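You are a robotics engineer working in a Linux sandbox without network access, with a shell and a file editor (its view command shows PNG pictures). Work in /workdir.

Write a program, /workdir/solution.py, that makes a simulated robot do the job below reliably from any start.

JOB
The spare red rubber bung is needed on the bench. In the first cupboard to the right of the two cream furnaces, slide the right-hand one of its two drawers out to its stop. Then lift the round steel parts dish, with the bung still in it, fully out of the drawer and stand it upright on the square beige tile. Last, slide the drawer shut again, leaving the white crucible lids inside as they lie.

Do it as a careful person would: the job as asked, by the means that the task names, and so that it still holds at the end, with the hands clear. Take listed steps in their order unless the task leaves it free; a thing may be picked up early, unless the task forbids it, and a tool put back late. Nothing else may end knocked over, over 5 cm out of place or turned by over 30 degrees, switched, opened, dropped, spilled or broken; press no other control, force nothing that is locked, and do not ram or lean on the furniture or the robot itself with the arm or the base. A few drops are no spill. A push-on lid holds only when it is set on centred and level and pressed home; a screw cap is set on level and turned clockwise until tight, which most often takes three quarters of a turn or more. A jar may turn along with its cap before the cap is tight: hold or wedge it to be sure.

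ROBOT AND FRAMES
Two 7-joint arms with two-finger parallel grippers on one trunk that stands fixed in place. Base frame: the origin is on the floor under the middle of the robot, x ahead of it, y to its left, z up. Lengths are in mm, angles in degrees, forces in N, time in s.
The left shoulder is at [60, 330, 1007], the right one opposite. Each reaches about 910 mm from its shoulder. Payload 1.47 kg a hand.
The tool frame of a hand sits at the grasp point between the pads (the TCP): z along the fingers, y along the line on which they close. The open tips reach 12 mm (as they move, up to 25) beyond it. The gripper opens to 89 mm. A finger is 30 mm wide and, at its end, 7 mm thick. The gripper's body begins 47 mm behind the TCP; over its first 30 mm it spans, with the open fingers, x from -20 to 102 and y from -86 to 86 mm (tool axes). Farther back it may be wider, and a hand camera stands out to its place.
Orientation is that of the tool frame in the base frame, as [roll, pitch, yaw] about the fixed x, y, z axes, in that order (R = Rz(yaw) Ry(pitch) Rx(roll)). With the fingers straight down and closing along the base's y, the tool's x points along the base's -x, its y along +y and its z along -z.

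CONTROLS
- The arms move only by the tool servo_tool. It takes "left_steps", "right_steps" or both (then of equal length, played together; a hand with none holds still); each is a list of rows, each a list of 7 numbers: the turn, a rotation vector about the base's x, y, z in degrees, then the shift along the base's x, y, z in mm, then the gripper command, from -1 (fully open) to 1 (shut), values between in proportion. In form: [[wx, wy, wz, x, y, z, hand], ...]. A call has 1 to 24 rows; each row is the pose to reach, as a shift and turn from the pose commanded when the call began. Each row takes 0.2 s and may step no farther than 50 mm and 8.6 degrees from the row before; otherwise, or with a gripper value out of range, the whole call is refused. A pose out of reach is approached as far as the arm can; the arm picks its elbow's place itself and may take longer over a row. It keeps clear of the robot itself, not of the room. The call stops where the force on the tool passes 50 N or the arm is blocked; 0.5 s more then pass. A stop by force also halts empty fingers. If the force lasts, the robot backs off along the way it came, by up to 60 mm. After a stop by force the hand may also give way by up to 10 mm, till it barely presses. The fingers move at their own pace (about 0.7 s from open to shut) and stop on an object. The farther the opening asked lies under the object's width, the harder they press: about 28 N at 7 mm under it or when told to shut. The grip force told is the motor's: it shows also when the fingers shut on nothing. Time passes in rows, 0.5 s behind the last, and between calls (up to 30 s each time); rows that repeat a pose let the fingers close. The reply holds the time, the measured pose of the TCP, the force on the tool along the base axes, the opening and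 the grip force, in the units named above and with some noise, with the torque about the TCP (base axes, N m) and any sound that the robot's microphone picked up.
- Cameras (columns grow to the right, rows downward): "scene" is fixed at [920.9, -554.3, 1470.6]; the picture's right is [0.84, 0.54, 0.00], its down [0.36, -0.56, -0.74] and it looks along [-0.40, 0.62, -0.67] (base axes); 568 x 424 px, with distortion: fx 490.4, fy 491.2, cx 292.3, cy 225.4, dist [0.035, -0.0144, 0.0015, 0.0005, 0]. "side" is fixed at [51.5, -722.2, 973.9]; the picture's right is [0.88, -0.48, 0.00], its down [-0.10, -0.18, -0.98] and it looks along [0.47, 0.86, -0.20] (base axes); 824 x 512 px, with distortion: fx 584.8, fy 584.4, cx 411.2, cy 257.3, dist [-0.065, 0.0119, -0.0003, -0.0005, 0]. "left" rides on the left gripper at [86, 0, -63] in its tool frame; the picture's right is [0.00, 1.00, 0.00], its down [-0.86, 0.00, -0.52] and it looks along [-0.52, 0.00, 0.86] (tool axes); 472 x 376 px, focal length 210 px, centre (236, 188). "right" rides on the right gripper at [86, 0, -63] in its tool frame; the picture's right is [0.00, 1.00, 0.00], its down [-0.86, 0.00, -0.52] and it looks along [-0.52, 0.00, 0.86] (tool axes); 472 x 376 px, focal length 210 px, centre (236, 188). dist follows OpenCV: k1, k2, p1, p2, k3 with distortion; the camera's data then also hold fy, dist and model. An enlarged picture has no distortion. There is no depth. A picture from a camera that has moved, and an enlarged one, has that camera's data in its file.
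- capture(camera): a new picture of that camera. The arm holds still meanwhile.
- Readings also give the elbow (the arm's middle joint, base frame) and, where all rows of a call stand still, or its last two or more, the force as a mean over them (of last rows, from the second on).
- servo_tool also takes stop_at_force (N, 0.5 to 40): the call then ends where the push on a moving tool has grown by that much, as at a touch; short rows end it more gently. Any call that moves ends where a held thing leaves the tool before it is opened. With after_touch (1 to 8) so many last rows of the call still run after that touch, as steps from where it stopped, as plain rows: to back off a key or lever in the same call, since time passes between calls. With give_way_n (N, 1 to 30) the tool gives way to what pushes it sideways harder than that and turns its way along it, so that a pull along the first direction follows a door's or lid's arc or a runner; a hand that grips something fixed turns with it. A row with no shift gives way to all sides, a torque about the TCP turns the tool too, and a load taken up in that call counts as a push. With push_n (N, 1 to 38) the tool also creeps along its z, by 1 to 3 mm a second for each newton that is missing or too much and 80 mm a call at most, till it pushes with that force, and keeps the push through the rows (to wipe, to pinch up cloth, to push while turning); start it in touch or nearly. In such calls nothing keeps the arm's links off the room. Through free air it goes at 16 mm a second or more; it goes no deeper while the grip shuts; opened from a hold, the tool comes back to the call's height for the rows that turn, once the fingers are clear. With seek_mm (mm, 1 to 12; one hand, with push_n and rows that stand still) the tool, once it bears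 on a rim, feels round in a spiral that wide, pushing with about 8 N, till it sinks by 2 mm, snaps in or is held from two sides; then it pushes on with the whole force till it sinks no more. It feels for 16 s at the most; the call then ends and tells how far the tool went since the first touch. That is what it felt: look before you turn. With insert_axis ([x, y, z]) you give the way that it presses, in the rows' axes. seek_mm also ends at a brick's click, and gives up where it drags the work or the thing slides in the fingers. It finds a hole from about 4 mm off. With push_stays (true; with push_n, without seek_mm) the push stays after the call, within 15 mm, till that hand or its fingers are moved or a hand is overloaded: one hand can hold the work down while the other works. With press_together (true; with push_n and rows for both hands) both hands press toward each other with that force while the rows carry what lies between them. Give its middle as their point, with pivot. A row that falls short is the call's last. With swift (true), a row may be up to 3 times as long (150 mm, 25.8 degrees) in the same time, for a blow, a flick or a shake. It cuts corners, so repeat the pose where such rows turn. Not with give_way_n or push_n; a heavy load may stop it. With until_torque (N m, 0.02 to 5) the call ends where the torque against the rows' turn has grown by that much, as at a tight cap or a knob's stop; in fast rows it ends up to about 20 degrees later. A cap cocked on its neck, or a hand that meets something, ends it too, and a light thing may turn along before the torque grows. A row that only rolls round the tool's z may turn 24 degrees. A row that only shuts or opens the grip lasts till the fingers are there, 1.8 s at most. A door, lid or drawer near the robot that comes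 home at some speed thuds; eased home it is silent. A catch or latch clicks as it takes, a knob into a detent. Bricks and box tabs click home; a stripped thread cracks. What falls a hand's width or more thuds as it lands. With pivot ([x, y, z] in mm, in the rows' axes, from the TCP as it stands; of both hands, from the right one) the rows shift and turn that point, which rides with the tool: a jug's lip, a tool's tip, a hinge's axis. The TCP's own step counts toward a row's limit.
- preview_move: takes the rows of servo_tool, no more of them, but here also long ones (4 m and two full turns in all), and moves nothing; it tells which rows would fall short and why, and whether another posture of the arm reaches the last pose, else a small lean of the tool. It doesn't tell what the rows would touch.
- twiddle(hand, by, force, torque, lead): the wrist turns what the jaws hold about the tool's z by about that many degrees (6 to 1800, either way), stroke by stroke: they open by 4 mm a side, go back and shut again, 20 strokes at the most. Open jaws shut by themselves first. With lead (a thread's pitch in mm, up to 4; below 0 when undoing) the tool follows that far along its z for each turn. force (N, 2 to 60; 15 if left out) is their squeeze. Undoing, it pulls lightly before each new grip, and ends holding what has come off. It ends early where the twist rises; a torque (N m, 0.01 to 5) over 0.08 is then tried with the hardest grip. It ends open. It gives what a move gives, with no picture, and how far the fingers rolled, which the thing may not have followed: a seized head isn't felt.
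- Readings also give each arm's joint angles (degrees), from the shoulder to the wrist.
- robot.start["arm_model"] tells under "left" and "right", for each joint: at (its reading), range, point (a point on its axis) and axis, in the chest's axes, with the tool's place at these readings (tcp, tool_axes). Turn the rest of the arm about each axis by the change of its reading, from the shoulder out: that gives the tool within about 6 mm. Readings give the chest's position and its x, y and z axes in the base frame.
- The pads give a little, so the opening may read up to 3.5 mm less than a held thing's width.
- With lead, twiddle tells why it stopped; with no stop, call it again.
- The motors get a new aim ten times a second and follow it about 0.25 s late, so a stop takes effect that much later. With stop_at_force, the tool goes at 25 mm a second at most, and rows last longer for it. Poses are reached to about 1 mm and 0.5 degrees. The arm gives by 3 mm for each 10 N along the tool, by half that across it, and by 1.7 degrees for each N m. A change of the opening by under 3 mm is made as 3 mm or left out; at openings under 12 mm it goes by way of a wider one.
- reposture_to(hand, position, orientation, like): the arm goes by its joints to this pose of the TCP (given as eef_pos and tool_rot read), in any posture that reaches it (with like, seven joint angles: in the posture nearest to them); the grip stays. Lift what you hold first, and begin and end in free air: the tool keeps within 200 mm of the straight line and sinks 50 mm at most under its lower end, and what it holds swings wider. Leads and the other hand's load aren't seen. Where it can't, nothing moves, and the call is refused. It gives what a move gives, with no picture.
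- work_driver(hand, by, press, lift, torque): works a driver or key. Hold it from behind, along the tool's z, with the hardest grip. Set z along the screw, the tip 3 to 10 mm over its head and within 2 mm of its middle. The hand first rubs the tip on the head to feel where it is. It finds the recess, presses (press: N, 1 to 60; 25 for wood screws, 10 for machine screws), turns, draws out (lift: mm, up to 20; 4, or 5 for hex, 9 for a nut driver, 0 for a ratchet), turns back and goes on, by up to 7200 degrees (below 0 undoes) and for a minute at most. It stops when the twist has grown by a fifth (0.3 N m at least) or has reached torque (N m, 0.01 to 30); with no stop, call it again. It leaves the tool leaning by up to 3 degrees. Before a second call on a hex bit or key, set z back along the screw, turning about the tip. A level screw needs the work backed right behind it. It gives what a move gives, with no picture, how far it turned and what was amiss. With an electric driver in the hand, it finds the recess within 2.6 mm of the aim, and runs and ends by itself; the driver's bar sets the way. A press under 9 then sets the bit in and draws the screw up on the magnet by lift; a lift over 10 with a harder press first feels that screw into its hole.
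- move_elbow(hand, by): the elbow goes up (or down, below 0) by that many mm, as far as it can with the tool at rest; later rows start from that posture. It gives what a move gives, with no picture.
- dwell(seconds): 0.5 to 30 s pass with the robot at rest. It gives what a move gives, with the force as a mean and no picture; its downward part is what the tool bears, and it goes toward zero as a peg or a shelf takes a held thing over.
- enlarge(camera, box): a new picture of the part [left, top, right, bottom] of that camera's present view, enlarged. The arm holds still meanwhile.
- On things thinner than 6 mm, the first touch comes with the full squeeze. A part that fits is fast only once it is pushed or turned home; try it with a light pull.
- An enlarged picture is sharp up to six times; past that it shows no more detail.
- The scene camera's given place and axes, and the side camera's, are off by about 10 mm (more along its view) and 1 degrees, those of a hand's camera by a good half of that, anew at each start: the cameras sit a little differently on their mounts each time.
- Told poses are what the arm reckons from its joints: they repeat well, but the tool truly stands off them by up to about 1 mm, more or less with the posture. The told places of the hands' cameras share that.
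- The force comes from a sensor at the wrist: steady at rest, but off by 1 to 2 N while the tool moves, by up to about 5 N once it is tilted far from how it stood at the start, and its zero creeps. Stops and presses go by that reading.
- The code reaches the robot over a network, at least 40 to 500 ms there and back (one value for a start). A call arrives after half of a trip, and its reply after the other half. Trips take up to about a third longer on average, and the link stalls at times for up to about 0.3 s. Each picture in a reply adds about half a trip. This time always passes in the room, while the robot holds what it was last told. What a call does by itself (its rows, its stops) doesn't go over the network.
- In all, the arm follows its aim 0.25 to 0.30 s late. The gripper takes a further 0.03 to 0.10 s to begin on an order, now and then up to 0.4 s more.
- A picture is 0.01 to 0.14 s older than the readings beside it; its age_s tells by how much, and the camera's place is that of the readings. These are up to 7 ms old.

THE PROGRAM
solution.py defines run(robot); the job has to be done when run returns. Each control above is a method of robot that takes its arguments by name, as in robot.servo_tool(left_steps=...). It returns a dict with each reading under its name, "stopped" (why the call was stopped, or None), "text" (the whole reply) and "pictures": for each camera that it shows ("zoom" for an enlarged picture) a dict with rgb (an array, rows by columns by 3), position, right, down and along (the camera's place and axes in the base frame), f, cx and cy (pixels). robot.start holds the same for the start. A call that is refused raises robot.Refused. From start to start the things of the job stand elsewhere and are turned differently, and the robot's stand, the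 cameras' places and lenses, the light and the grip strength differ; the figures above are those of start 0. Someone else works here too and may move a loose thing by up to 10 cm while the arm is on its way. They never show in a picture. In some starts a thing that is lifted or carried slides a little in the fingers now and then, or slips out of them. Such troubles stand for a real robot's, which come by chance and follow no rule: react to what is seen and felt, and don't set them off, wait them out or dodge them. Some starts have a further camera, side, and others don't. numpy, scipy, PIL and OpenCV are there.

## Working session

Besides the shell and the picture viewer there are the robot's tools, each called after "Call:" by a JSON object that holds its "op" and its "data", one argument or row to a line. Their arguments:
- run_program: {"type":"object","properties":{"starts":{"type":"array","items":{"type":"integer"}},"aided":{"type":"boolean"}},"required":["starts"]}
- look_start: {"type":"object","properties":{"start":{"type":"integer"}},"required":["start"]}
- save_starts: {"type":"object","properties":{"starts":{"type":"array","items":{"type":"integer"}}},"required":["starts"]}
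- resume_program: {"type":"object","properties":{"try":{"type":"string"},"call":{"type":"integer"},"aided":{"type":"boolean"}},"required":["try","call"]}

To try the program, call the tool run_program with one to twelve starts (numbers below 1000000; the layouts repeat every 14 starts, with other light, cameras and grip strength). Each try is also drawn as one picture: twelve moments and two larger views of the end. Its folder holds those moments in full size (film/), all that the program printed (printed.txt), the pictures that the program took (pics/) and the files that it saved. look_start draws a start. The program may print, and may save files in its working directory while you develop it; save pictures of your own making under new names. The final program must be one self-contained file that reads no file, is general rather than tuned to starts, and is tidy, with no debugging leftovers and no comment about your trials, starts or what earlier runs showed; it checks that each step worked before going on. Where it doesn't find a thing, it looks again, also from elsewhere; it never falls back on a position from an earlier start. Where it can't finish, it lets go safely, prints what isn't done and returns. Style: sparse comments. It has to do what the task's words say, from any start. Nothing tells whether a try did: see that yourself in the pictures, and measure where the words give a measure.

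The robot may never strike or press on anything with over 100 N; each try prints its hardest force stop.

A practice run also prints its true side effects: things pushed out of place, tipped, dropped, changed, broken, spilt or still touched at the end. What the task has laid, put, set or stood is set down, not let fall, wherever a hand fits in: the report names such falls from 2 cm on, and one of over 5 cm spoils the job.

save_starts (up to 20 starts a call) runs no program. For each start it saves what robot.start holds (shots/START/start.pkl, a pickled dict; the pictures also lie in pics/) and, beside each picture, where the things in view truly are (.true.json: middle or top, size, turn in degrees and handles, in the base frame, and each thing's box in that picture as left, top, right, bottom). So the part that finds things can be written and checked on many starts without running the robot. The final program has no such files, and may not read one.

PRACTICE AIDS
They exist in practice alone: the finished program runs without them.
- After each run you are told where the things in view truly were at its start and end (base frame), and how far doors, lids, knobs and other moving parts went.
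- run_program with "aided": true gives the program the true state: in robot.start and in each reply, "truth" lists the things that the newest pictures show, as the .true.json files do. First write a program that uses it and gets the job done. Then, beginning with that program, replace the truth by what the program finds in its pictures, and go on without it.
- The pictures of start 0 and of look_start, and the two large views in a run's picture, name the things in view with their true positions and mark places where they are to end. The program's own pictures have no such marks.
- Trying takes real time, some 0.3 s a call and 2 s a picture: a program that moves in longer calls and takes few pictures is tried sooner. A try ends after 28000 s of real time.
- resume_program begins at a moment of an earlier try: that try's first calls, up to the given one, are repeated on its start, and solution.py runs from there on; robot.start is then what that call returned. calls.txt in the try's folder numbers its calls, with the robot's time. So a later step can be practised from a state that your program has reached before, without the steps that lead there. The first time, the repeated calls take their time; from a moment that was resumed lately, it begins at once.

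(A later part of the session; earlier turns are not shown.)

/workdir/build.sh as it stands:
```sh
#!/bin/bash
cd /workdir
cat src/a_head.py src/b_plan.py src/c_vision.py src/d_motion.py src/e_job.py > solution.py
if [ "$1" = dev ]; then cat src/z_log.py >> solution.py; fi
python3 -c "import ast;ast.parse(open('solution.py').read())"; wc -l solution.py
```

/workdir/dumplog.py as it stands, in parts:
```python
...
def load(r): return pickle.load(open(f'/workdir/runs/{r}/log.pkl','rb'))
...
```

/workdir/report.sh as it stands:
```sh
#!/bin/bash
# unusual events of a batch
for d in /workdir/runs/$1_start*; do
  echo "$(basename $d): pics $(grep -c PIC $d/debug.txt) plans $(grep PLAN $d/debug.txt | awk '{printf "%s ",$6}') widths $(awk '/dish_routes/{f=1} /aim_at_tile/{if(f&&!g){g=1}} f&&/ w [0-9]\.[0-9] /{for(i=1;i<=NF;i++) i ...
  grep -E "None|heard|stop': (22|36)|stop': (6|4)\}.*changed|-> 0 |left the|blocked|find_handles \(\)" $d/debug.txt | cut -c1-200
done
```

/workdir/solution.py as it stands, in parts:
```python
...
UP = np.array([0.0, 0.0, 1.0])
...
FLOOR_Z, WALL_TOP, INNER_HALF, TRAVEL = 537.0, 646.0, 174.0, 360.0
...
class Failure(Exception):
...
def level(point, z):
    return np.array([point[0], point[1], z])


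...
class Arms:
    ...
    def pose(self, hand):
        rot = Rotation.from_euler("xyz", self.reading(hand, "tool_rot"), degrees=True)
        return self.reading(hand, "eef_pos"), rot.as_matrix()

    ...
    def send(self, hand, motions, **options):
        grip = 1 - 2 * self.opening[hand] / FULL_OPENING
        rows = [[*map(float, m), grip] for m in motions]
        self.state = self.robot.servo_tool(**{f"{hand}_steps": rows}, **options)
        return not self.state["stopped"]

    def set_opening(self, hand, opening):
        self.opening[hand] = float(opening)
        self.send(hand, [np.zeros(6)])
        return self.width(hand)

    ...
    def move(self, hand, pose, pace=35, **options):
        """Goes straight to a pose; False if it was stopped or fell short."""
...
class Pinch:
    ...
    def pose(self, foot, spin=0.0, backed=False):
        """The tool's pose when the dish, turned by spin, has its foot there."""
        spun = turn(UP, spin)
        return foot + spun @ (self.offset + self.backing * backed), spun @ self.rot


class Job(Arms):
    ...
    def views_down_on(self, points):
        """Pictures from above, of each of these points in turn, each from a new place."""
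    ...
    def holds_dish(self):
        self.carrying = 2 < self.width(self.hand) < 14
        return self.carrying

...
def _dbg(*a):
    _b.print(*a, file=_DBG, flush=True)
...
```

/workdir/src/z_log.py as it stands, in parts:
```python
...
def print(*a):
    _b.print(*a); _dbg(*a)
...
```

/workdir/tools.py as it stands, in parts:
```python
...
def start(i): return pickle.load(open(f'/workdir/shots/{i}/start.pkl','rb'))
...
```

View /workdir/runs/016_start944445/film.png

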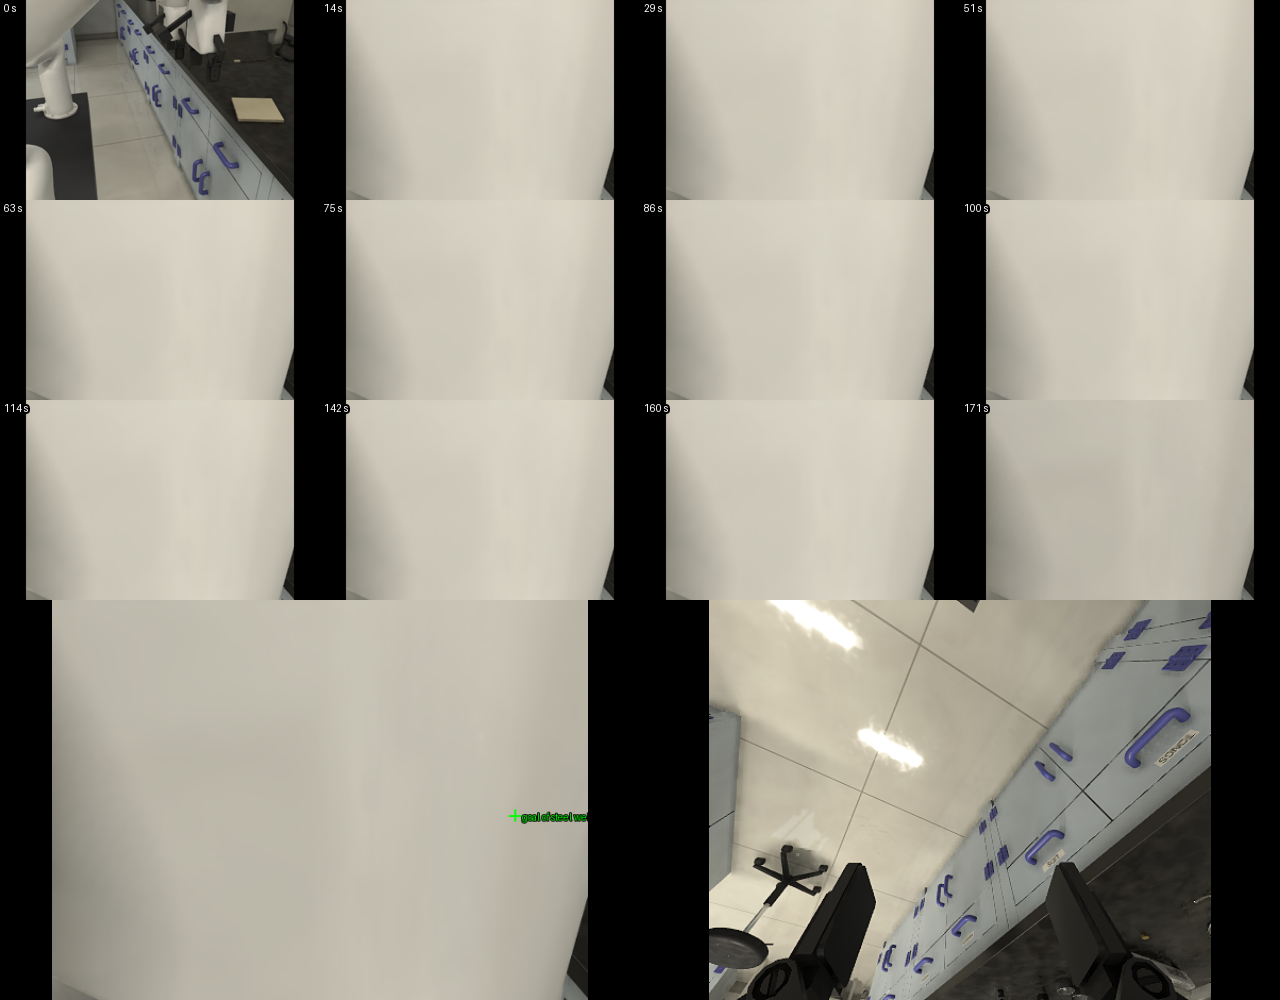

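```bash
cd /workdir && grep -n "" runs/016_start944445/debug.txt | cut -c1-220 | sed -n '38,112p'; cat runs/016_start944445/printed.txt; cat dumplog.py
```

```text
38:  60.4 l 16 {'stop': 12} [316.8, 63.3, 677.9] F [-0.2, -0.1, 0.5] w 15.8 28.3 q [ 62  25 -11 146  30   9 -66] the force on the tool changed   
39:  61.7 l 1  [317.0, 63.2, 677.9] F [-0.1, 0.1, 0.0] w 47.5 0.0 q [ 62  25 -11 146  29  10 -66]   
40:  63.1 l 4  [316.0, 63.7, 758.1] F [0.0, -0.2, -0.1] w 47.9 0.0 q [ 74   8 -26 150  10  23 -51]   
41:  PLAN left view_from 216 -> 120 
42:  64.5 l 2  [316.4, 63.3, 800.5] F [0.3, 0.2, 0.0] w 47.9 0.1 q [ 75   0 -28 149   0  31 -44]   
43:  66.3 l 6  [500.9, 41.0, 827.1] F [0.2, -0.3, 0.4] w 88.8 0.2 q [ 64  25 -33 113  18  47 -40]   
44:  PIC 3 ['view_from', 'views_down_on', 'search_dish'] lens [0.8 2.4 1.6] 0.69 
45:    SEE fit_rim [453.  -24.8 537. ]
46:    SEE find_dish ([453.  -24.8 537. ], [453.8 -25.6 537. ])
47:  PLAN left dish_routes 324 -> 56 0
48:  PLAN left approach 308 -> 253 0
49:  68.8 l 1  [500.4, 41.8, 861.0] F [0.4, -0.2, 0.4] w 88.8 0.1 q [ 64  21 -34 112  15  51 -37]   
50:  70.5 l 5  [476.9, 15.4, 859.6] F [0.1, 0.2, 0.0] w 19.5 0.1 q [ 64  21 -35 113  31  54 -18]   
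51:  PLAN left approach 1 -> 1 
52:  72.8 l 8  [477.0, 15.6, 605.5] F [0.4, -0.1, 0.1] w 19.5 0.1 q [ 52  54 -17 106  58  32 -41]   
53:  PIC 4 ['take_dish', 'bring_dish', 'move_dish'] lens [0.8 2.4 1.6] 0.69 
54:    SEE fit_rim [453.2 -24.6 537. ]
55:  75.4 l 9 {'stop': 4} [471.9, 8.9, 573.6] F [-0.1, -0.1, 0.2] w 19.5 0.0 q [ 51  59 -15 103  59  30 -41]   
56:  76.4 l 1  [472.7, 7.7, 575.6] F [-0.1, -0.5, 3.2] w 5.6 26.7 q [ 50  58 -14 103  59  30 -42]   
57:  77.7 l 3  [471.6, 9.8, 593.0] F [0.0, -0.1, -0.6] w 5.6 27.4 q [ 52  56 -16 105  58  30 -40]   
58:  78.5 l 1  [472.7, 7.0, 595.9] F [0.0, 0.1, -0.6] w 5.6 26.7 q [ 51  55 -16 105  58  31 -40]   
59:  80.5 l 10  [472.7, 8.3, 776.5] F [-0.1, 0.3, -0.1] w 0.0 22.8 q [ 62  30 -30 115  41  45 -26] the held thing left the tool;  ['heard:thud'] ['heard: thud']
60:  81.5 l 1  [473.1, 8.3, 776.7] F [0.0, 0.0, -0.2] w 20.1 0.0 q [ 62  30 -30 115  41  45 -26]   
61:  83.2 l 5  [475.7, 15.1, 809.6] F [0.1, 0.1, -0.2] w 20.1 0.1 q [ 63  26 -32 115  37  48 -23]   
62:  84.2 l 2  [476.5, 14.8, 849.6] F [-0.1, -0.1, -0.1] w 20.1 0.0 q [ 64  21 -34 114  32  52 -19]   
63:  PLAN left view_from 216 -> 112 
64:  86.2 l 5  [465.9, -47.1, 828.3] F [0.1, -0.1, 0.3] w 88.8 0.1 q [ 70  29 -31 106  19  50 -30]   
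65:  PIC 5 ['view_from', 'views_down_on', 'search_dish'] lens [0.8 2.4 1.6] 0.69 
66:    SEE fit_rim [472.9 -10.8 537. ]
67:    SEE find_dish ([472.9 -10.8 537. ], [459.5  -6.8 537. ])
68:  PLAN left dish_routes 324 -> 65 0
69:  PLAN left approach 287 -> 229 0
70:  88.6 l 1  [465.1, -47.1, 859.5] F [-0.2, -0.1, 0.4] w 88.8 0.0 q [ 71  26 -32 105  17  54 -28]   
71:  90.7 l 3  [508.3, 18.0, 860.3] F [0.2, -0.1, 0.1] w 20.5 0.1 q [ 56  27 -30 102  29  62 -37]   
72:  PLAN left approach 1 -> 1 
73:  93.8 l 8  [510.2, 20.2, 606.7] F [0.2, 0.3, 0.0] w 20.5 0.1 q [ 48  58 -19  96  47  40 -52]   
74:  PIC 6 ['take_dish', 'bring_dish', 'move_dish'] lens [0.8 2.4 1.6] 0.69 
75:    SEE fit_rim [472.5 -10.4 537. ]
76:  94.8 l 1  [507.4, 19.5, 605.3] F [0.3, 0.0, -0.1] w 20.5 0.1 q [ 48  58 -18  97  47  40 -52]   
77:  97.2 l 9 {'stop': 4} [502.7, 14.0, 573.4] F [0.3, -0.1, 0.0] w 20.5 0.1 q [ 48  62 -16  94  48  38 -52]   
78:  98.5 l 1  [502.7, 12.9, 575.7] F [-0.4, -0.2, 4.0] w 8.2 27.8 q [ 47  62 -16  94  48  38 -53]   
79:  99.8 l 3  [502.7, 14.3, 593.6] F [-0.3, 0.1, -0.7] w 7.9 27.8 q [ 48  59 -17  96  47  39 -52]   
80:  101.4 l 1  [502.7, 13.6, 595.6] F [0.3, 0.0, -0.4] w 7.9 27.7 q [ 48  59 -17  96  47  40 -52]   
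81:  104.1 l 10  [502.4, 12.8, 870.7] F [-0.2, 0.0, -0.6] w 7.9 28.3 q [ 57  26 -30 102  29  63 -37]   
82:  106.7 l 9  [732.5, 92.2, 870.3] F [0.2, -0.3, -0.2] w 6.9 27.9 q [ 32  58 -34  54  42  73   9]   
83:  PIC 7 ['aim_at_tile', 'bring_dish', 'move_dish'] lens [0.8 2.4 1.6] 0.69 
84:    SEE find_tile Frame([743.3  56.7] 72.0)
85:  PLAN left aim_at_tile 7 -> 7 
86:  108.0 l 1  [738.1, 95.0, 871.5] F [0.3, -0.1, -0.4] w 6.9 27.7 q [ 31  59 -34  51  42  75   9]   
87:  111.9 l 24 {'stop': 3} [738.5, 95.6, 841.7] F [-0.1, 0.0, 0.3] w 6.9 27.8 q [ 32  61 -35  53  45  72   7] the force on the tool changed   
88:  113.6 l 10 {'stop': 5} [738.4, 95.5, 840.3] F [-0.2, -0.4, 0.6] w 6.9 27.7 q [ 32  60 -35  54  45  71   7] the force on the tool changed   
89:  114.6 l 1  [738.3, 95.4, 839.3] F [0.0, -0.1, 0.3] w 20.1 0.0 q [ 32  60 -35  54  45  71   7]   
90:  116.3 l 5  [736.5, 103.7, 872.9] F [-0.3, -0.2, -0.1] w 20.1 0.0 q [ 32  58 -35  54  44  74   7]   
91:  117.4 l 2  [736.7, 103.0, 912.8] F [0.0, -0.3, -0.1] w 20.1 0.0 q [ 30  56 -35  49  42  79  10]   
92:  PLAN left view_from 216 -> 51 
93:  119.2 l 4  [723.9, 58.1, 989.4] F [0.3, 0.0, -0.2] w 88.8 0.1 q [ 58  43 -51  75  28  52  10]   
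94:  PIC 8 ['view_from', 'views_down_on', 'search_dish'] lens [0.8 2.4 1.6] 0.69 
95:    SEE find_tile Frame([747.7  57.4] 72.0)
96:    SEE fit_rim [743.7  57.2 800. ]
97:    SEE find_dish ([743.7  57.2 800. ], [745.3  41.  800. ])
98:  PLAN left approach 180 -> 57 
99:  123.5 l 14  [319.2, 63.3, 780.2] F [0.0, -0.2, 0.1] w 47.9 0.1 q [ 82   4 -35 149   5  27 -48]   
100:  PLAN left approach 1 -> 1 
101:  124.5 l 2  [319.4, 63.3, 713.2] F [0.0, -0.2, 0.3] w 47.9 0.1 q [ 78  20 -26 147  30  17 -67]   
102:  126.8 l 8 {'stop': 6} [319.1, 64.1, 678.0] F [0.4, -0.2, 0.2] w 47.9 0.2 q [ 70  26 -17 145  38  12 -73]   
103:  128.0 l 1  [318.8, 63.8, 678.0] F [-2.5, -1.5, 0.0] w 15.8 28.0 q [ 70  26 -17 145  38  13 -73]   
104:  132.9 l 21 {'give': 8} [521.8, 63.9, 677.8] F [-3.8, 0.3, 2.5] w 15.8 28.1 q [ 50  44 -20 110  28  31 -79]   
105:  134.0 l 1  [523.6, 64.3, 677.8] F [-0.1, -0.2, 0.3] w 47.9 0.2 q [ 50  44 -20 110  28  31 -79]   
106:  135.4 l 4  [523.5, 63.7, 757.9] F [0.0, -0.2, 0.0] w 47.9 0.0 q [ 53  33 -24 113  21  39 -75]   
107:  PLAN left approach 120 -> 42 
108:  137.4 l 5  [523.6, 63.9, 900.4] F [0.0, -0.2, 0.4] w 47.9 0.0 q [ 58  18 -30 108  11  57 -68]   
109:  139.5 l 7  [361.6, 33.5, 900.5] F [-0.4, -0.3, 0.3] w 41.9 0.0 q [ 86   0 -20 137 -57  62  21]   
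110:  PLAN left approach 1 -> 1 
111:  141.9 l 8  [410.8, 32.8, 656.3] F [-0.3, -0.2, 0.1] w 41.9 0.1 q [ 82  47 -25 123 -68  33  46]   
112:  PIC 9 ['views_of_handle', 'first_found', 'locate_handle'] lens [0.8 2.4 1.6] 0.69 
The dish stands on the tile with the bung in it, and the drawer is shut.
import sys,pickle,cv2,numpy as np
def load(r): return pickle.load(open(f'/workdir/runs/{r}/log.pkl','rb'))
def sheet(items,cols,name='a',W=472,gamma=1.0):
    ims=[]
    for im,label in items:
        im=np.ascontiguousarray(im[:,:,::-1]); im=(255*(im/255.)**gamma).astype(np.uint8)
        im=cv2.resize(im,(W,int(W*im.shape[0]/im.shape[1])),interpolation=cv2.INTER_AREA if W<im.shape[1] else cv2.INTER_CUBIC); cv2.putText(im,label,(4,14),0,0.5,(0,255,255),1); ims.append(im)
    h=max(i.shape[0] for i in ims); ims=[np.pad(i,((0,h-i.shape[0]),(0,0),(0,0))) for i in ims]
    while len(ims)%cols: ims.append(np.zeros_like(ims[0]))
    cv2.imwrite(f'/workdir/view/{name}.png',np.vstack([np.hstack(ims[i:i+cols]) for i in range(0,len(ims),cols)]))
if __name__=='__main__':
    items=[]
    for a in sys.argv[3:]:
        r,ks=a.split(':'); L=load(r)['log']
        for k in ks.split(','): items.append((L[int(k)]['view']['rgb'],f'{r} {k}'))
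    sheet(items,int(sys.argv[1]),W=int(sys.argv[2]))
```

```bash
cd /workdir && python3 dumplog.py 3 472 016_start944445:3,4,5,6,7,8; ./report.sh 016
```

```text
016_start166667: pics 9 plans 36 46 78 40 1 65 1 121 68 127 1 6 34 86 1 58 1 112  widths 9.2->8.8
016_start241321: pics 9 plans 0 21 66 76 17 1 7 1 128 38 140 1 8 54 11 1 27 1 100  widths 6.0->5.7
  PLAN left view_from 72 -> 0 
016_start277778: pics 9 plans 18 33 78 36 1 19 1 101 44 86 1 6 23 62 1 46 1 23  widths 9.2->7.6
016_start388889: pics 9 plans 38 42 78 38 1 67 1 121 68 127 1 4 31 91 1 27 1 112  widths 6.8->6.4
016_start499990: pics 9 plans 20 38 78 36 1 19 1 102 67 163 1 6 26 50 1 43 1 23  widths 8.0->7.7
  138.0 l 14  [645.7, 28.5, 601.7] F [8.4, 2.8, -0.4] w 21.8 28.2 q [ 54  78 -24  68 -33  43  29]  ['heard:thud'] ['heard: thud']
016_start500001: pics 9 plans 48 48 78 33 1 83 1 116 59 265 1 7 46 81 1 56 1 110  widths 6.5->6.5
016_start55556: pics 9 plans 36 57 78 36 1 54 1 102 45 110 1 6 28 65 1 42 1 23  widths 8.6->8.6
016_start611112: pics 9 plans 46 46 78 36 1 18 1 125 37 188 1 7 69 65 1 50 1 111  widths 8.8->8.4
  74.8 l 9 {'stop': 4} [363.9, 0.2, 578.4] F [0.1, 0.1, 1.4] w 19.5 0.7 q [ 36  50   9 121  30  12 -37] the force on the tool changed   
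016_start71234: pics 9 plans 39 63 78 35 1 61 1 103 72 188 1 6 37 59 1 43 1 27  widths 7.5->5.5
  75.9 l 9 {'stop': 4} [598.6, -124.9, 579.7] F [0.5, -0.1, 0.5] w 21.5 0.2 q [ 35  76   9  76  25   3 -17] the force on the tool changed   
016_start722223: pics 9 plans 48 48 78 41 1 49 1 120 50 248 1 7 46 91 1 23 1 78  widths 6.1->5.4
  76.2 l 9 {'stop': 4} [470.6, 7.1, 578.6] F [-0.4, -0.5, -0.6] w 19.7 0.1 q [ 46  57  -9 104  52  26 -38] the force on the tool changed   
016_start833334: pics 9 plans 48 44 76 33 1 16 1 124 39 192 1 7 61 49 1 42 1 96  widths 8.4->5.7
016_start944445: pics 11 plans 38 48 78 45 1 51 1 120 56 253 1 112 65 229 1 7 51 57 1 42 1 112  widths 5.6->6.9
  80.5 l 10  [472.7, 8.3, 776.5] F [-0.1, 0.3, -0.1] w 0.0 22.8 q [ 62  30 -30 115  41  45 -26] the held thing left the tool;  ['heard:thud'] ['heard: thud']
```

View /workdir/view/a.png

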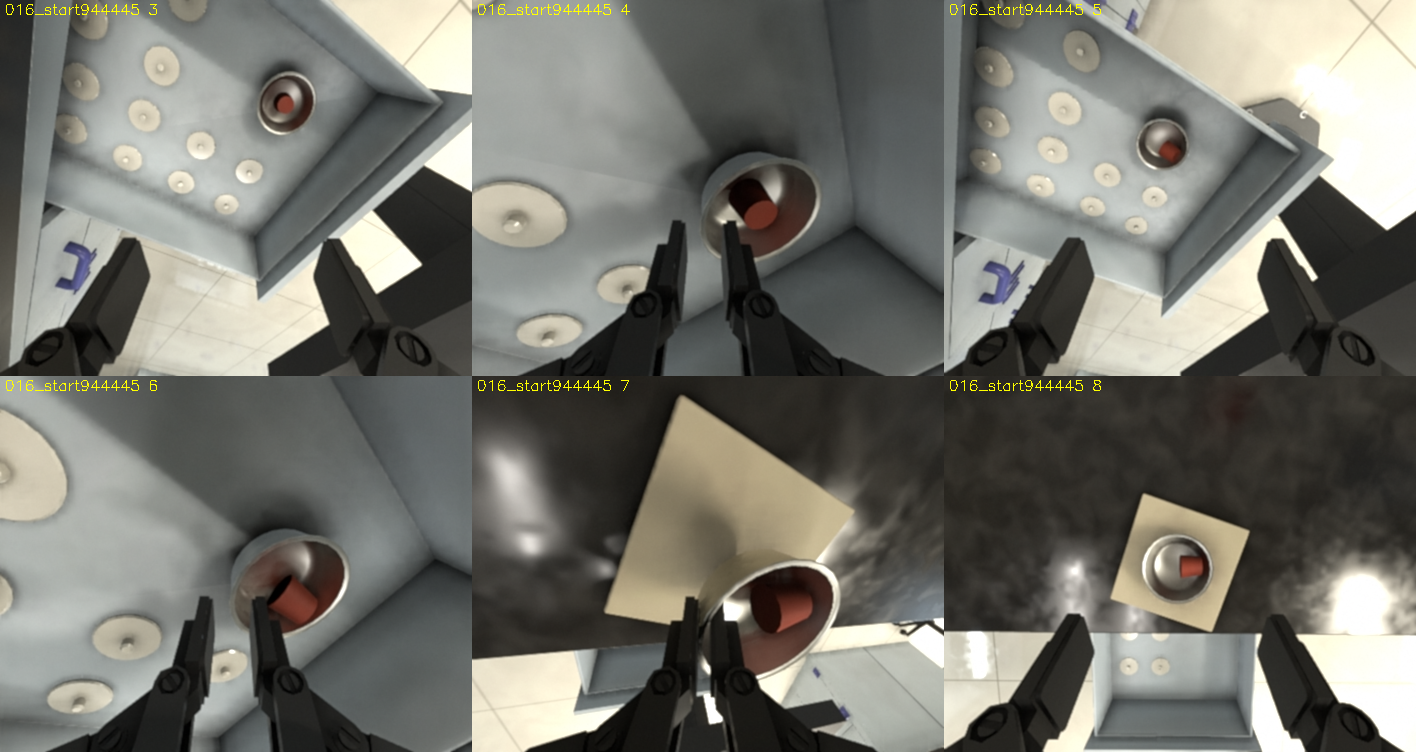

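```bash
cd /workdir && ls src view | head -40 && python3 - <<'E'
from dumplog import load
L=load('012_start5')['log']
for e in L[3:9]:
    for x in e['truth'] or []:
        if x['name'][-4:] in ('bung','dish'): print(x)
print(set(x['name'] for e in L for x in e['truth'] or []))
E
```

```text
src:
a_head.py
b_plan.py
c_vision.py
d_motion.py
e_job.py
y_aided.py
z_log.py

view:
a.png
b.png
m_left.png
m_right.png
m_scene.png
m_side.png
mounts.pkl
{'name': 'steel weighing dish', 'centre': [452.0, -25.0, 554.0], 'size': [83.0, 85.0, 34.0], 'yaw': 0.0, 'tilt': 0, 'foot_top_z': [537.0, 571.0]}
{'name': 'rubber bung', 'centre': [451.0, -25.0, 554.0], 'size': [30.0, 30.0, 26.0], 'yaw': 0.0, 'tilt': 0, 'foot_top_z': [541.0, 567.0]}
{'name': 'steel weighing dish', 'centre': [452.0, -25.0, 554.0], 'size': [83.0, 85.0, 34.0], 'yaw': 0.0, 'tilt': 0, 'foot_top_z': [537.0, 571.0]}
{'name': 'rubber bung', 'centre': [451.0, -25.0, 554.0], 'size': [30.0, 30.0, 26.0], 'yaw': 0.0, 'tilt': 0, 'foot_top_z': [541.0, 567.0]}
{'crucible lid', 'rubber bung', 'right furnace cupboard right door', 'cooling tile', 'right furnace left drawer', 'steel weighing dish', 'right furnace right drawer'}
```

```bash
cd /workdir && ./build.sh && cp solution.py final_v2.py && cat > src/z_drop.py <<'E'


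# ======== development: let the dish fall once, look, and stop
_carry = Job.carry
_DROP = dict(done=False)
class _Stop(Exception): pass
def _carry2(self, pose, pace=30):
    if not _DROP['done'] and pace == 30:
        _DROP['done'] = True
        rng = np.random.default_rng(int(abs(self.robot.start['left_eef_pos'][0]) * 10 + self.robot.start['pictures']['left']['rgb'].sum()))
        h = rng.uniform(70, 190)
        p, r = self.pose(self.hand)
        _dbg('DROP at', h + 20)
        self.move(self.hand, (p + h * UP, r))
        self.opening[self.hand] = 12.0
        self.send(self.hand, [np.r_[0, 0, 0, 0, 0, 25 * k] for k in (1, 2, 3)])
        if _LOOK_AND_STOP:
            for v in self.views_down_on([level(p, FLOOR_Z)] * 3):
                pass
            raise Failure('dropped')
        self.set_opening(self.hand, 0)
        return self.holds_dish()
    return _carry(self, pose, pace)
Job.carry = _carry2
E
./build.sh dev && cat src/z_drop.py >> solution.py && echo "_LOOK_AND_STOP = True" >> solution.py
```

```text
1048 solution.py
1096 solution.py
```

Call:
{"op": "run_program", "data": {
  "starts": [0,1,2,3,4,5,6,7,8,9],
  "aided": true
}}

```text
start 0: the program ran to its end; ended at 105 s after 47 calls; force stops 0; side effects: bung tipped; bung was pushed out of place; east4 drawer r is still touched; weighing dish was dropped, not set down; steel weighing dish was let fall 19 cm into its place; picture: runs/017_start0/film.png
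truly, at the start (base frame, mm): right furnace right drawer middle [785.0, 169.0, 576.0], slid to 0.0 (shut 0.0, open 360.0); cooling tile middle [810.0, 414.0, 794.0], turned 13.0 degrees; right furnace latch middle [236.0, 545.0, 1066.0], turned to -0.0 degrees (shut 0.0, open 120.0); spare thermocouple middle [616.0, 622.0, 792.0], turned 35.0 degrees
truly, at the end (base frame, mm): right furnace right drawer middle [531.0, -85.0, 576.0], slid to 360.0 (shut 0.0, open 360.0); steel weighing dish middle [582.0, -170.0, 554.0], turned 43.0 degrees; cooling tile middle [810.0, 414.0, 794.0], turned 13.0 degrees; crucible lid middle [429.0, -132.0, 543.0], turned -52.0 degrees; crucible lid middle [499.0, -62.0, 543.0], turned -58.0 degrees; rubber bung middle [582.0, -169.0, 553.0], turned -25.0 degrees; crucible lid middle [367.0, -70.0, 543.0], turned -32.0 degrees; crucible lid middle [439.0, -1.0, 543.0], turned -52.0 degrees; crucible lid middle [569.0, 10.0, 543.0], turned -32.0 degrees; crucible lid middle [625.0, -47.0, 543.0], turned -47.0 degrees; crucible lid middle [511.0, 73.0, 543.0], turned -53.0 degrees; crucible lid middle [687.0, -110.0, 543.0], turned -48.0 degrees; crucible lid middle [637.0, 78.0, 543.0], turned 45.0 degrees; crucible lid middle [702.0, 23.0, 543.0], turned -39.0 degrees; crucible lid middle [581.0, 138.0, 543.0], turned -58.0 degrees; crucible lid middle [759.0, -38.0, 543.0], turned -54.0 degrees
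truly, parts that move: right furnace right drawer slides from 0 (shut) to 360 (open) mm: 0 at the start, 0 to 360 on the way, 360 at the end; right furnace latch turns from 0 (shut) to 120 (open) degrees: -0 at the start, -0 to -0 on the way, -0 at the end; right furnace cupboard right door turns from 0 (shut) to 105 (open) degrees: 0 at the start, 0 to 0 on the way, 0 at the end; right furnace left drawer slides from 0 (shut) to 360 (open) mm: 0 at the start, 0 to 0 on the way, 0 at the end
Not done: standing the dish on the tile, shutting the drawer, drawing the hand back (dropped).

start 1: the program ran to its end; ended at 104 s after 48 calls; force stops 0; side effects: bung tipped; bung was pushed out of place; east4 drawer r is still touched; weighing dish was dropped, not set down; steel weighing dish was let fall 20 cm into its place; picture: runs/017_start1/film.png
truly, at the start (base frame, mm): right furnace right drawer middle [785.0, 169.0, 576.0], slid to 0.0 (shut 0.0, open 360.0); cooling tile middle [937.0, 295.0, 794.0], turned 14.0 degrees; right furnace latch middle [236.0, 545.0, 1066.0], turned to -0.0 degrees (shut 0.0, open 120.0)
truly, at the end (base frame, mm): right furnace right drawer middle [531.0, -85.0, 576.0], slid to 360.0 (shut 0.0, open 360.0); steel weighing dish middle [608.0, -166.0, 554.0], turned 32.0 degrees; cooling tile middle [937.0, 295.0, 794.0], turned 14.0 degrees; crucible lid middle [436.0, -89.0, 543.0], turned -52.0 degrees; crucible lid middle [506.0, -20.0, 543.0], turned -58.0 degrees; rubber bung middle [615.0, -174.0, 553.0], turned 75.0 degrees; crucible lid middle [374.0, -28.0, 543.0], turned -32.0 degrees; crucible lid middle [446.0, 42.0, 543.0], turned -52.0 degrees; crucible lid middle [632.0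, -6.0, 543.0], turned -47.0 degrees; crucible lid middle [576.0, 52.0, 543.0], turned -32.0 degrees; crucible lid middle [694.0, -68.0, 543.0], turned -48.0 degrees; crucible lid middle [517.0, 115.0, 543.0], turned -53.0 degrees; crucible lid middle [644.0, 119.0, 543.0], turned 45.0 degrees; crucible lid middle [709.0, 65.0, 543.0], turned -39.0 degrees; crucible lid middle [766.0, 3.0, 543.0], turned -54.0 degrees; crucible lid middle [588.0, 180.0, 543.0], turned -58.0 degrees
truly, parts that move: right furnace right drawer slides from 0 (shut) to 360 (open) mm: 0 at the start, 0 to 360 on the way, 360 at the end; right furnace latch turns from 0 (shut) to 120 (open) degrees: -0 at the start, -0 to -0 on the way, -0 at the end; right furnace cupboard right door turns from 0 (shut) to 105 (open) degrees: 0 at the start, 0 to 0 on the way, 0 at the end; right furnace left drawer slides from 0 (shut) to 360 (open) mm: 0 at the start, 0 to 0 on the way, 0 at the end
Not done: standing the dish on the tile, shutting the drawer, drawing the hand back (dropped).

start 2: the program ran to its end; ended at 100 s after 48 calls; force stops 0; side effects: bung tipped; bung was pushed out of place; weighing dish was dropped, not set down; steel weighing dish was let fall 11 cm into its place; picture: runs/017_start2/film.png
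truly, at the start (base frame, mm): right furnace right drawer middle [785.0, 169.0, 576.0], slid to 0.0 (shut 0.0, open 360.0); cooling tile middle [866.0, 369.0, 794.0], turned 114.0 degrees; right furnace latch middle [236.0, 545.0, 1066.0], turned to -0.0 degrees (shut 0.0, open 120.0)
truly, at the end (base frame, mm): right furnace right drawer middle [531.0, -85.0, 576.0], slid to 360.0 (shut 0.0, open 360.0); steel weighing dish middle [630.0, -133.0, 554.0], turned 24.0 degrees; cooling tile middle [866.0, 369.0, 794.0], turned 114.0 degrees; crucible lid middle [547.0, -13.0, 543.0], turned -58.0 degrees; crucible lid middle [477.0, -83.0, 543.0], turned -52.0 degrees; rubber bung middle [642.0, -139.0, 553.0], turned 94.0 degrees; crucible lid middle [488.0, 48.0, 543.0], turned -52.0 degrees; crucible lid middle [416.0, -21.0, 543.0], turned -32.0 degrees; crucible lid middle [617.0, 59.0, 543.0], turned -32.0 degrees; crucible lid middle [674.0, 2.0, 543.0], turned -47.0 degrees; crucible lid middle [559.0, 122.0, 543.0], turned -53.0 degrees; crucible lid middle [736.0, -62.0, 543.0], turned -48.0 degrees; crucible lid middle [685.0, 127.0, 543.0], turned 45.0 degrees; crucible lid middle [751.0, 72.0, 543.0], turned -39.0 degrees; crucible lid middle [629.0, 187.0, 543.0], turned -58.0 degrees; crucible lid middle [808.0, 10.0, 543.0], turned -54.0 degrees
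truly, parts that move: right furnace right drawer slides from 0 (shut) to 360 (open) mm: 0 at the start, 0 to 360 on the way, 360 at the end; right furnace latch turns from 0 (shut) to 120 (open) degrees: -0 at the start, -0 to -0 on the way, -0 at the end; right furnace cupboard right door turns from 0 (shut) to 105 (open) degrees: 0 at the start, 0 to 0 on the way, 0 at the end; right furnace left drawer slides from 0 (shut) to 360 (open) mm: 0 at the start, 0 to 0 on the way, 0 at the end
Not done: standing the dish on the tile, shutting the drawer, drawing the hand back (dropped).

start 3: the program ran to its end; ended at 129 s after 49 calls; force stops 0; side effects: bung tipped; bung was pushed out of place; east4 drawer r is still touched; weighing dish was dropped, not set down; steel weighing dish was let fall 12 cm into its place; picture: runs/017_start3/film.png
truly, at the start (base frame, mm): right furnace right drawer middle [609.0, 629.0, 576.0], slid to 0.0 (shut 0.0, open 360.0); cooling tile middle [614.0, 768.0, 794.0], turned -111.0 degrees
truly, at the end (base frame, mm): right furnace right drawer middle [354.0, 374.0, 576.0], slid to 360.0 (shut 0.0, open 360.0); steel weighing dish middle [431.0, 338.0, 554.0], turned 48.0 degrees; cooling tile middle [614.0, 768.0, 794.0], turned -111.0 degrees; rubber bung middle [432.0, 343.0, 553.0], turned 103.0 degrees; crucible lid middle [297.0, 373.0, 543.0], turned -52.0 degrees; crucible lid middle [556.0, 395.0, 543.0], turned -48.0 degrees; crucible lid middle [367.0, 443.0, 543.0], turned -58.0 degrees; crucible lid middle [494.0, 458.0, 543.0], turned -47.0 degrees; crucible lid middle [236.0, 435.0, 543.0], turned -32.0 degrees; crucible lid middle [437.0, 515.0, 543.0], turned -32.0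 degrees; crucible lid middle [308.0, 504.0, 543.0], turned -52.0 degrees; crucible lid middle [627.0, 466.0, 543.0], turned -54.0 degrees; crucible lid middle [571.0, 528.0, 543.0], turned -39.0 degrees; crucible lid middle [379.0, 578.0, 543.0], turned -53.0 degrees; crucible lid middle [505.0, 583.0, 543.0], turned 45.0 degrees
truly, parts that move: right furnace right drawer slides from 0 (shut) to 360 (open) mm: 0 at the start, 0 to 360 on the way, 360 at the end; right furnace cupboard right door turns from 0 (shut) to 105 (open) degrees: 0 at the start, 0 to 0 on the way, 0 at the end; right furnace left drawer slides from 0 (shut) to 360 (open) mm: 0 at the start, 0 to 0 on the way, 0 at the end
Not done: standing the dish on the tile, shutting the drawer, drawing the hand back (dropped).

start 4: the program ran to its end; ended at 101 s after 47 calls; force stops 0; side effects: bung tipped; bung was pushed out of place; east4 drawer r is still touched; weighing dish was dropped, not set down; steel weighing dish was let fall 18 cm into its place; picture: runs/017_start4/film.png
truly, at the start (base frame, mm): right furnace right drawer middle [785.0, 169.0, 576.0], slid to 0.0 (shut 0.0, open 360.0); cooling tile middle [919.0, 337.0, 794.0], turned 40.0 degrees; right furnace latch middle [236.0, 545.0, 1066.0], turned to -0.0 degrees (shut 0.0, open 120.0)
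truly, at the end (base frame, mm): right furnace right drawer middle [531.0, -85.0, 576.0], slid to 360.0 (shut 0.0, open 360.0); steel weighing dish middle [615.0, -172.0, 554.0], turned 11.0 degrees; cooling tile middle [919.0, 337.0, 794.0], turned 40.0 degrees; crucible lid middle [436.0, -90.0, 543.0], turned -52.0 degrees; crucible lid middle [506.0, -21.0, 543.0], turned -58.0 degrees; rubber bung middle [620.0, -161.0, 554.0], turned 103.0 degrees; crucible lid middle [374.0, -28.0, 543.0], turned -32.0 degrees; crucible lid middle [447.0, 41.0, 543.0], turned -52.0 degrees; crucible lid middle [632.0, -6.0, 543.0], turned -47.0 degrees; crucible lid middle [576.0, 52.0, 543.0], turned -32.0 degrees; crucible lid middle [695.0, -69.0, 543.0], turned -48.0 degrees; crucible lid middle [518.0, 115.0, 543.0], turned -53.0 degrees; crucible lid middle [644.0, 119.0, 543.0], turned 45.0 degrees; crucible lid middle [709.0, 64.0, 543.0], turned -39.0 degrees; crucible lid middle [767.0, 3.0, 543.0], turned -54.0 degrees; crucible lid middle [588.0, 180.0, 543.0], turned -58.0 degrees
truly, parts that move: right furnace right drawer slides from 0 (shut) to 360 (open) mm: 0 at the start, 0 to 360 on the way, 360 at the end; right furnace latch turns from 0 (shut) to 120 (open) degrees: -0 at the start, -0 to -0 on the way, -0 at the end; right furnace cupboard right door turns from 0 (shut) to 105 (open) degrees: 0 at the start, 0 to 0 on the way, 0 at the end; right furnace left drawer slides from 0 (shut) to 360 (open) mm: 0 at the start, 0 to 0 on the way, 0 at the end
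Not done: standing the dish on the tile, shutting the drawer, drawing the hand back (dropped).

start 5: the program ran to its end; ended at 92 s after 47 calls; force stops 0; side effects: bung tipped; weighing dish was dropped, not set down; steel weighing dish was let fall 15 cm into its place; picture: runs/017_start5/film.png
truly, at the start (base frame, mm): right furnace right drawer middle [825.0, 64.0, 576.0], slid to 0.0 (shut 0.0, open 360.0); cooling tile middle [743.0, 56.0, 794.0], turned 162.0 degrees
truly, at the end (base frame, mm): right furnace right drawer middle [465.0, 64.0, 576.0], slid to 360.0 (shut 0.0, open 360.0); steel weighing dish middle [515.0, 11.0, 554.0], turned -14.0 degrees; cooling tile middle [743.0, 56.0, 794.0], turned 162.0 degrees; crucible lid middle [530.0, 104.0, 543.0], turned -103.0 degrees; crucible lid middle [531.0, 189.0, 543.0], turned -97.0 degrees; crucible lid middle [630.0, 105.0, 543.0], turned -77.0 degrees; crucible lid middle [633.0, 191.0, 543.0], turned -98.0 degrees; rubber bung middle [528.0, 17.0, 554.0], turned -80.0 degrees; crucible lid middle [630.0, 25.0, 543.0], turned -92.0 degrees; crucible lid middle [431.0, 104.0, 543.0], turned -97.0 degrees; crucible lid middle [431.0, 191.0, 543.0], turned -77.0 degrees; crucible lid middle [726.0, 105.0, 543.0], turned 0.0 degrees; crucible lid middle [729.0, 187.0, 543.0], turned -103.0 degrees; crucible lid middle [734.0, 20.0, 543.0], turned -83.0 degrees; crucible lid middle [629.0, -64.0, 543.0], turned -93.0 degrees; crucible lid middle [730.0, -64.0, 543.0], turned -99.0 degrees
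truly, parts that move: right furnace right drawer slides from 0 (shut) to 360 (open) mm: 0 at the start, 0 to 360 on the way, 360 at the end; right furnace cupboard right door turns from 0 (shut) to 105 (open) degrees: 0 at the start, 0 to 0 on the way, 0 at the end; right furnace left drawer slides from 0 (shut) to 360 (open) mm: 0 at the start, 0 to 0 on the way, 0 at the end
Not done: standing the dish on the tile, shutting the drawer, drawing the hand back (dropped).

start 6: the program ran to its end; ended at 100 s after 48 calls; force stops 0; side effects: weighing dish was dropped, not set down; steel weighing dish was let fall 16 cm into its place; picture: runs/017_start6/film.png
truly, at the start (base frame, mm): right furnace right drawer middle [629.0, -608.0, 576.0], slid to 0.0 (shut 0.0, open 360.0); cooling tile middle [685.0, -544.0, 794.0], turned -63.0 degrees
truly, at the end (base frame, mm): right furnace right drawer middle [375.0, -354.0, 576.0], slid to 360.0 (shut 0.0, open 360.0); steel weighing dish middle [309.0, -373.0, 554.0], turned -61.0 degrees; cooling tile middle [685.0, -544.0, 794.0], turned -63.0 degrees; crucible lid middle [353.0, -514.0, 543.0], turned -138.0 degrees; crucible lid middle [416.0, -451.0, 543.0], turned -137.0 degrees; crucible lid middle [425.0, -585.0, 543.0], turned -144.0 degrees; rubber bung middle [306.0, -377.0, 554.0], turned -90.0 degrees; crucible lid middle [486.0, -528.0, 543.0], turned -128.0 degrees; crucible lid middle [473.0, -395.0, 543.0], turned -122.0 degrees; crucible lid middle [541.0, -463.0, 543.0], turned -45.0 degrees; crucible lid middle [402.0, -325.0, 543.0], turned -148.0 degrees; crucible lid middle [332.0, -255.0, 543.0], turned -142.0 degrees
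truly, parts that move: right furnace right drawer slides from 0 (shut) to 360 (open) mm: 0 at the start, 0 to 360 on the way, 360 at the end; right furnace latch turns from 0 (shut) to 120 (open) degrees: -0 at the start, -0 to -0 on the way, -0 at the end; right furnace cupboard right door turns from 0 (shut) to 105 (open) degrees: 0 at the start, 0 to 0 on the way, 0 at the end; right furnace left drawer slides from 0 (shut) to 360 (open) mm: 0 at the start, 0 to 0 on the way, 0 at the end
Not done: standing the dish on the tile, shutting the drawer, drawing the hand back (dropped).

start 7: the program ran to its end; ended at 109 s after 48 calls; force stops 0; side effects: crucible lid is still touched; picture: runs/017_start7/film.png
truly, at the start (base frame, mm): right furnace right drawer middle [785.0, 169.0, 576.0], slid to 0.0 (shut 0.0, open 360.0); cooling tile middle [885.0, 369.0, 794.0], turned 72.0 degrees; right furnace latch middle [236.0, 545.0, 1066.0], turned to -0.0 degrees (shut 0.0, open 120.0)
truly, at the end (base frame, mm): right furnace right drawer middle [531.0, -85.0, 576.0], slid to 360.0 (shut 0.0, open 360.0); steel weighing dish middle [604.0, -142.0, 554.0], turned 65.0 degrees; cooling tile middle [885.0, 369.0, 794.0], turned 72.0 degrees; crucible lid middle [476.0, -84.0, 543.0], turned -52.0 degrees; crucible lid middle [547.0, -14.0, 543.0], turned -58.0 degrees; rubber bung middle [599.0, -151.0, 554.0], turned 82.0 degrees; crucible lid middle [414.0, -23.0, 543.0], turned -32.0 degrees; crucible lid middle [487.0, 47.0, 543.0], turned -52.0 degrees; crucible lid middle [616.0, 57.0, 543.0], turned -32.0 degrees; crucible lid middle [673.0, 1.0, 543.0], turned -47.0 degrees; crucible lid middle [557.0, 120.0, 543.0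], turned -53.0 degrees; crucible lid middle [735.0, -63.0, 543.0], turned -48.0 degrees; crucible lid middle [684.0, 125.0, 543.0], turned 45.0 degrees; crucible lid middle [750.0, 71.0, 543.0], turned -39.0 degrees; crucible lid middle [628.0, 185.0, 543.0], turned -58.0 degrees; crucible lid middle [806.0, 8.0, 543.0], turned -54.0 degrees
truly, parts that move: right furnace right drawer slides from 0 (shut) to 360 (open) mm: 0 at the start, 0 to 360 on the way, 360 at the end; right furnace latch turns from 0 (shut) to 120 (open) degrees: -0 at the start, -0 to -0 on the way, -0 at the end; right furnace cupboard right door turns from 0 (shut) to 105 (open) degrees: 0 at the start, 0 to 0 on the way, 0 at the end; right furnace left drawer slides from 0 (shut) to 360 (open) mm: 0 at the start, 0 to 0 on the way, 0 at the end
Not done: standing the dish on the tile, shutting the drawer, drawing the hand back (dropped).

start 8: the program ran to its end; ended at 104 s after 47 calls; force stops 0; side effects: bung tipped; crucible lid is still touched; weighing dish was dropped, not set down; steel weighing dish was let fall 14 cm into its place; picture: runs/017_start8/film.png
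truly, at the start (base frame, mm): right furnace right drawer middle [785.0, 169.0, 576.0], slid to 0.0 (shut 0.0, open 360.0); cooling tile middle [875.0, 286.0, 794.0], turned -101.0 degrees; right furnace latch middle [236.0, 545.0, 1066.0], turned to -0.0 degrees (shut 0.0, open 120.0)
truly, at the end (base frame, mm): right furnace right drawer middle [531.0, -85.0, 576.0], slid to 360.0 (shut 0.0, open 360.0); steel weighing dish middle [638.0, -120.0, 554.0], turned 36.0 degrees; cooling tile middle [875.0, 286.0, 794.0], turned -101.0 degrees; crucible lid middle [479.0, -81.0, 543.0], turned -52.0 degrees; crucible lid middle [550.0, -11.0, 543.0], turned -58.0 degrees; crucible lid middle [417.0, -20.0, 543.0], turned -32.0 degrees; rubber bung middle [648.0, -110.0, 553.0], turned -68.0 degrees; crucible lid middle [489.0, 49.0, 543.0], turned -52.0 degrees; crucible lid middle [619.0, 60.0, 543.0], turned -32.0 degrees; crucible lid middle [675.0, 3.0, 543.0], turned -47.0 degrees; crucible lid middle [561.0, 124.0, 543.0], turned -53.0 degrees; crucible lid middle [738.0, -60.0, 543.0], turned -48.0 degrees; crucible lid middle [687.0, 129.0, 543.0], turned 45.0 degrees; crucible lid middle [752.0, 73.0, 543.0], turned -38.0 degrees; crucible lid middle [631.0, 188.0, 543.0], turned -58.0 degrees; crucible lid middle [810.0, 12.0, 543.0], turned -54.0 degrees
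truly, parts that move: right furnace right drawer slides from 0 (shut) to 360 (open) mm: 0 at the start, 0 to 360 on the way, 360 at the end; right furnace latch turns from 0 (shut) to 120 (open) degrees: -0 at the start, -0 to -0 on the way, -0 at the end; right furnace cupboard right door turns from 0 (shut) to 105 (open) degrees: 0 at the start, 0 to 0 on the way, 0 at the end; right furnace left drawer slides from 0 (shut) to 360 (open) mm: 0 at the start, 0 to 0 on the way, 0 at the end
Not done: standing the dish on the tile, shutting the drawer, drawing the hand back (dropped).

start 9: the program ran to its end; ended at 114 s after 47 calls; force stops 0; side effects: bung tipped; bung was pushed out of place; east4 drawer r is still touched; weighing dish was dropped, not set down; steel weighing dish was let fall 18 cm into its place; picture: runs/017_start9/film.png
truly, at the start (base frame, mm): right furnace right drawer middle [785.0, 169.0, 576.0], slid to 0.0 (shut 0.0, open 360.0); cooling tile middle [775.0, 334.0, 794.0], turned 58.0 degrees; right furnace latch middle [236.0, 545.0, 1066.0], turned to -0.0 degrees (shut 0.0, open 120.0)
truly, at the end (base frame, mm): right furnace right drawer middle [531.0, -85.0, 576.0], slid to 360.0 (shut 0.0, open 360.0); steel weighing dish middle [591.0, -136.0, 554.0], turned 48.0 degrees; cooling tile middle [775.0, 334.0, 794.0], turned 58.0 degrees; crucible lid middle [431.0, -129.0, 543.0], turned -52.0 degrees; crucible lid middle [501.0, -59.0, 543.0], turned -58.0 degrees; crucible lid middle [370.0, -67.0, 543.0], turned -32.0 degrees; crucible lid middle [442.0, 2.0, 543.0], turned -52.0 degrees; rubber bung middle [601.0, -238.0, 549.0], turned 18.0 degrees; crucible lid middle [571.0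, 13.0, 543.0], turned -32.0 degrees; crucible lid middle [628.0, -44.0, 543.0], turned -47.0 degrees; crucible lid middle [513.0, 76.0, 543.0], turned -53.0 degrees; crucible lid middle [690.0, -108.0, 543.0], turned -48.0 degrees; crucible lid middle [639.0, 81.0, 543.0], turned 45.0 degrees; crucible lid middle [705.0, 26.0, 543.0], turned -39.0 degrees; crucible lid middle [583.0, 141.0, 543.0], turned -58.0 degrees; crucible lid middle [762.0, -36.0, 543.0], turned -54.0 degrees
truly, parts that move: right furnace right drawer slides from 0 (shut) to 360 (open) mm: 0 at the start, 0 to 360 on the way, 360 at the end; right furnace latch turns from 0 (shut) to 120 (open) degrees: -0 at the start, -0 to -0 on the way, -0 at the end; right furnace cupboard right door turns from 0 (shut) to 105 (open) degrees: 0 at the start, 0 to 0 on the way, 0 at the end; right furnace left drawer slides from 0 (shut) to 360 (open) mm: 0 at the start, 0 to 0 on the way, 0 at the end
Not done: standing the dish on the tile, shutting the drawer, drawing the hand back (dropped).
```

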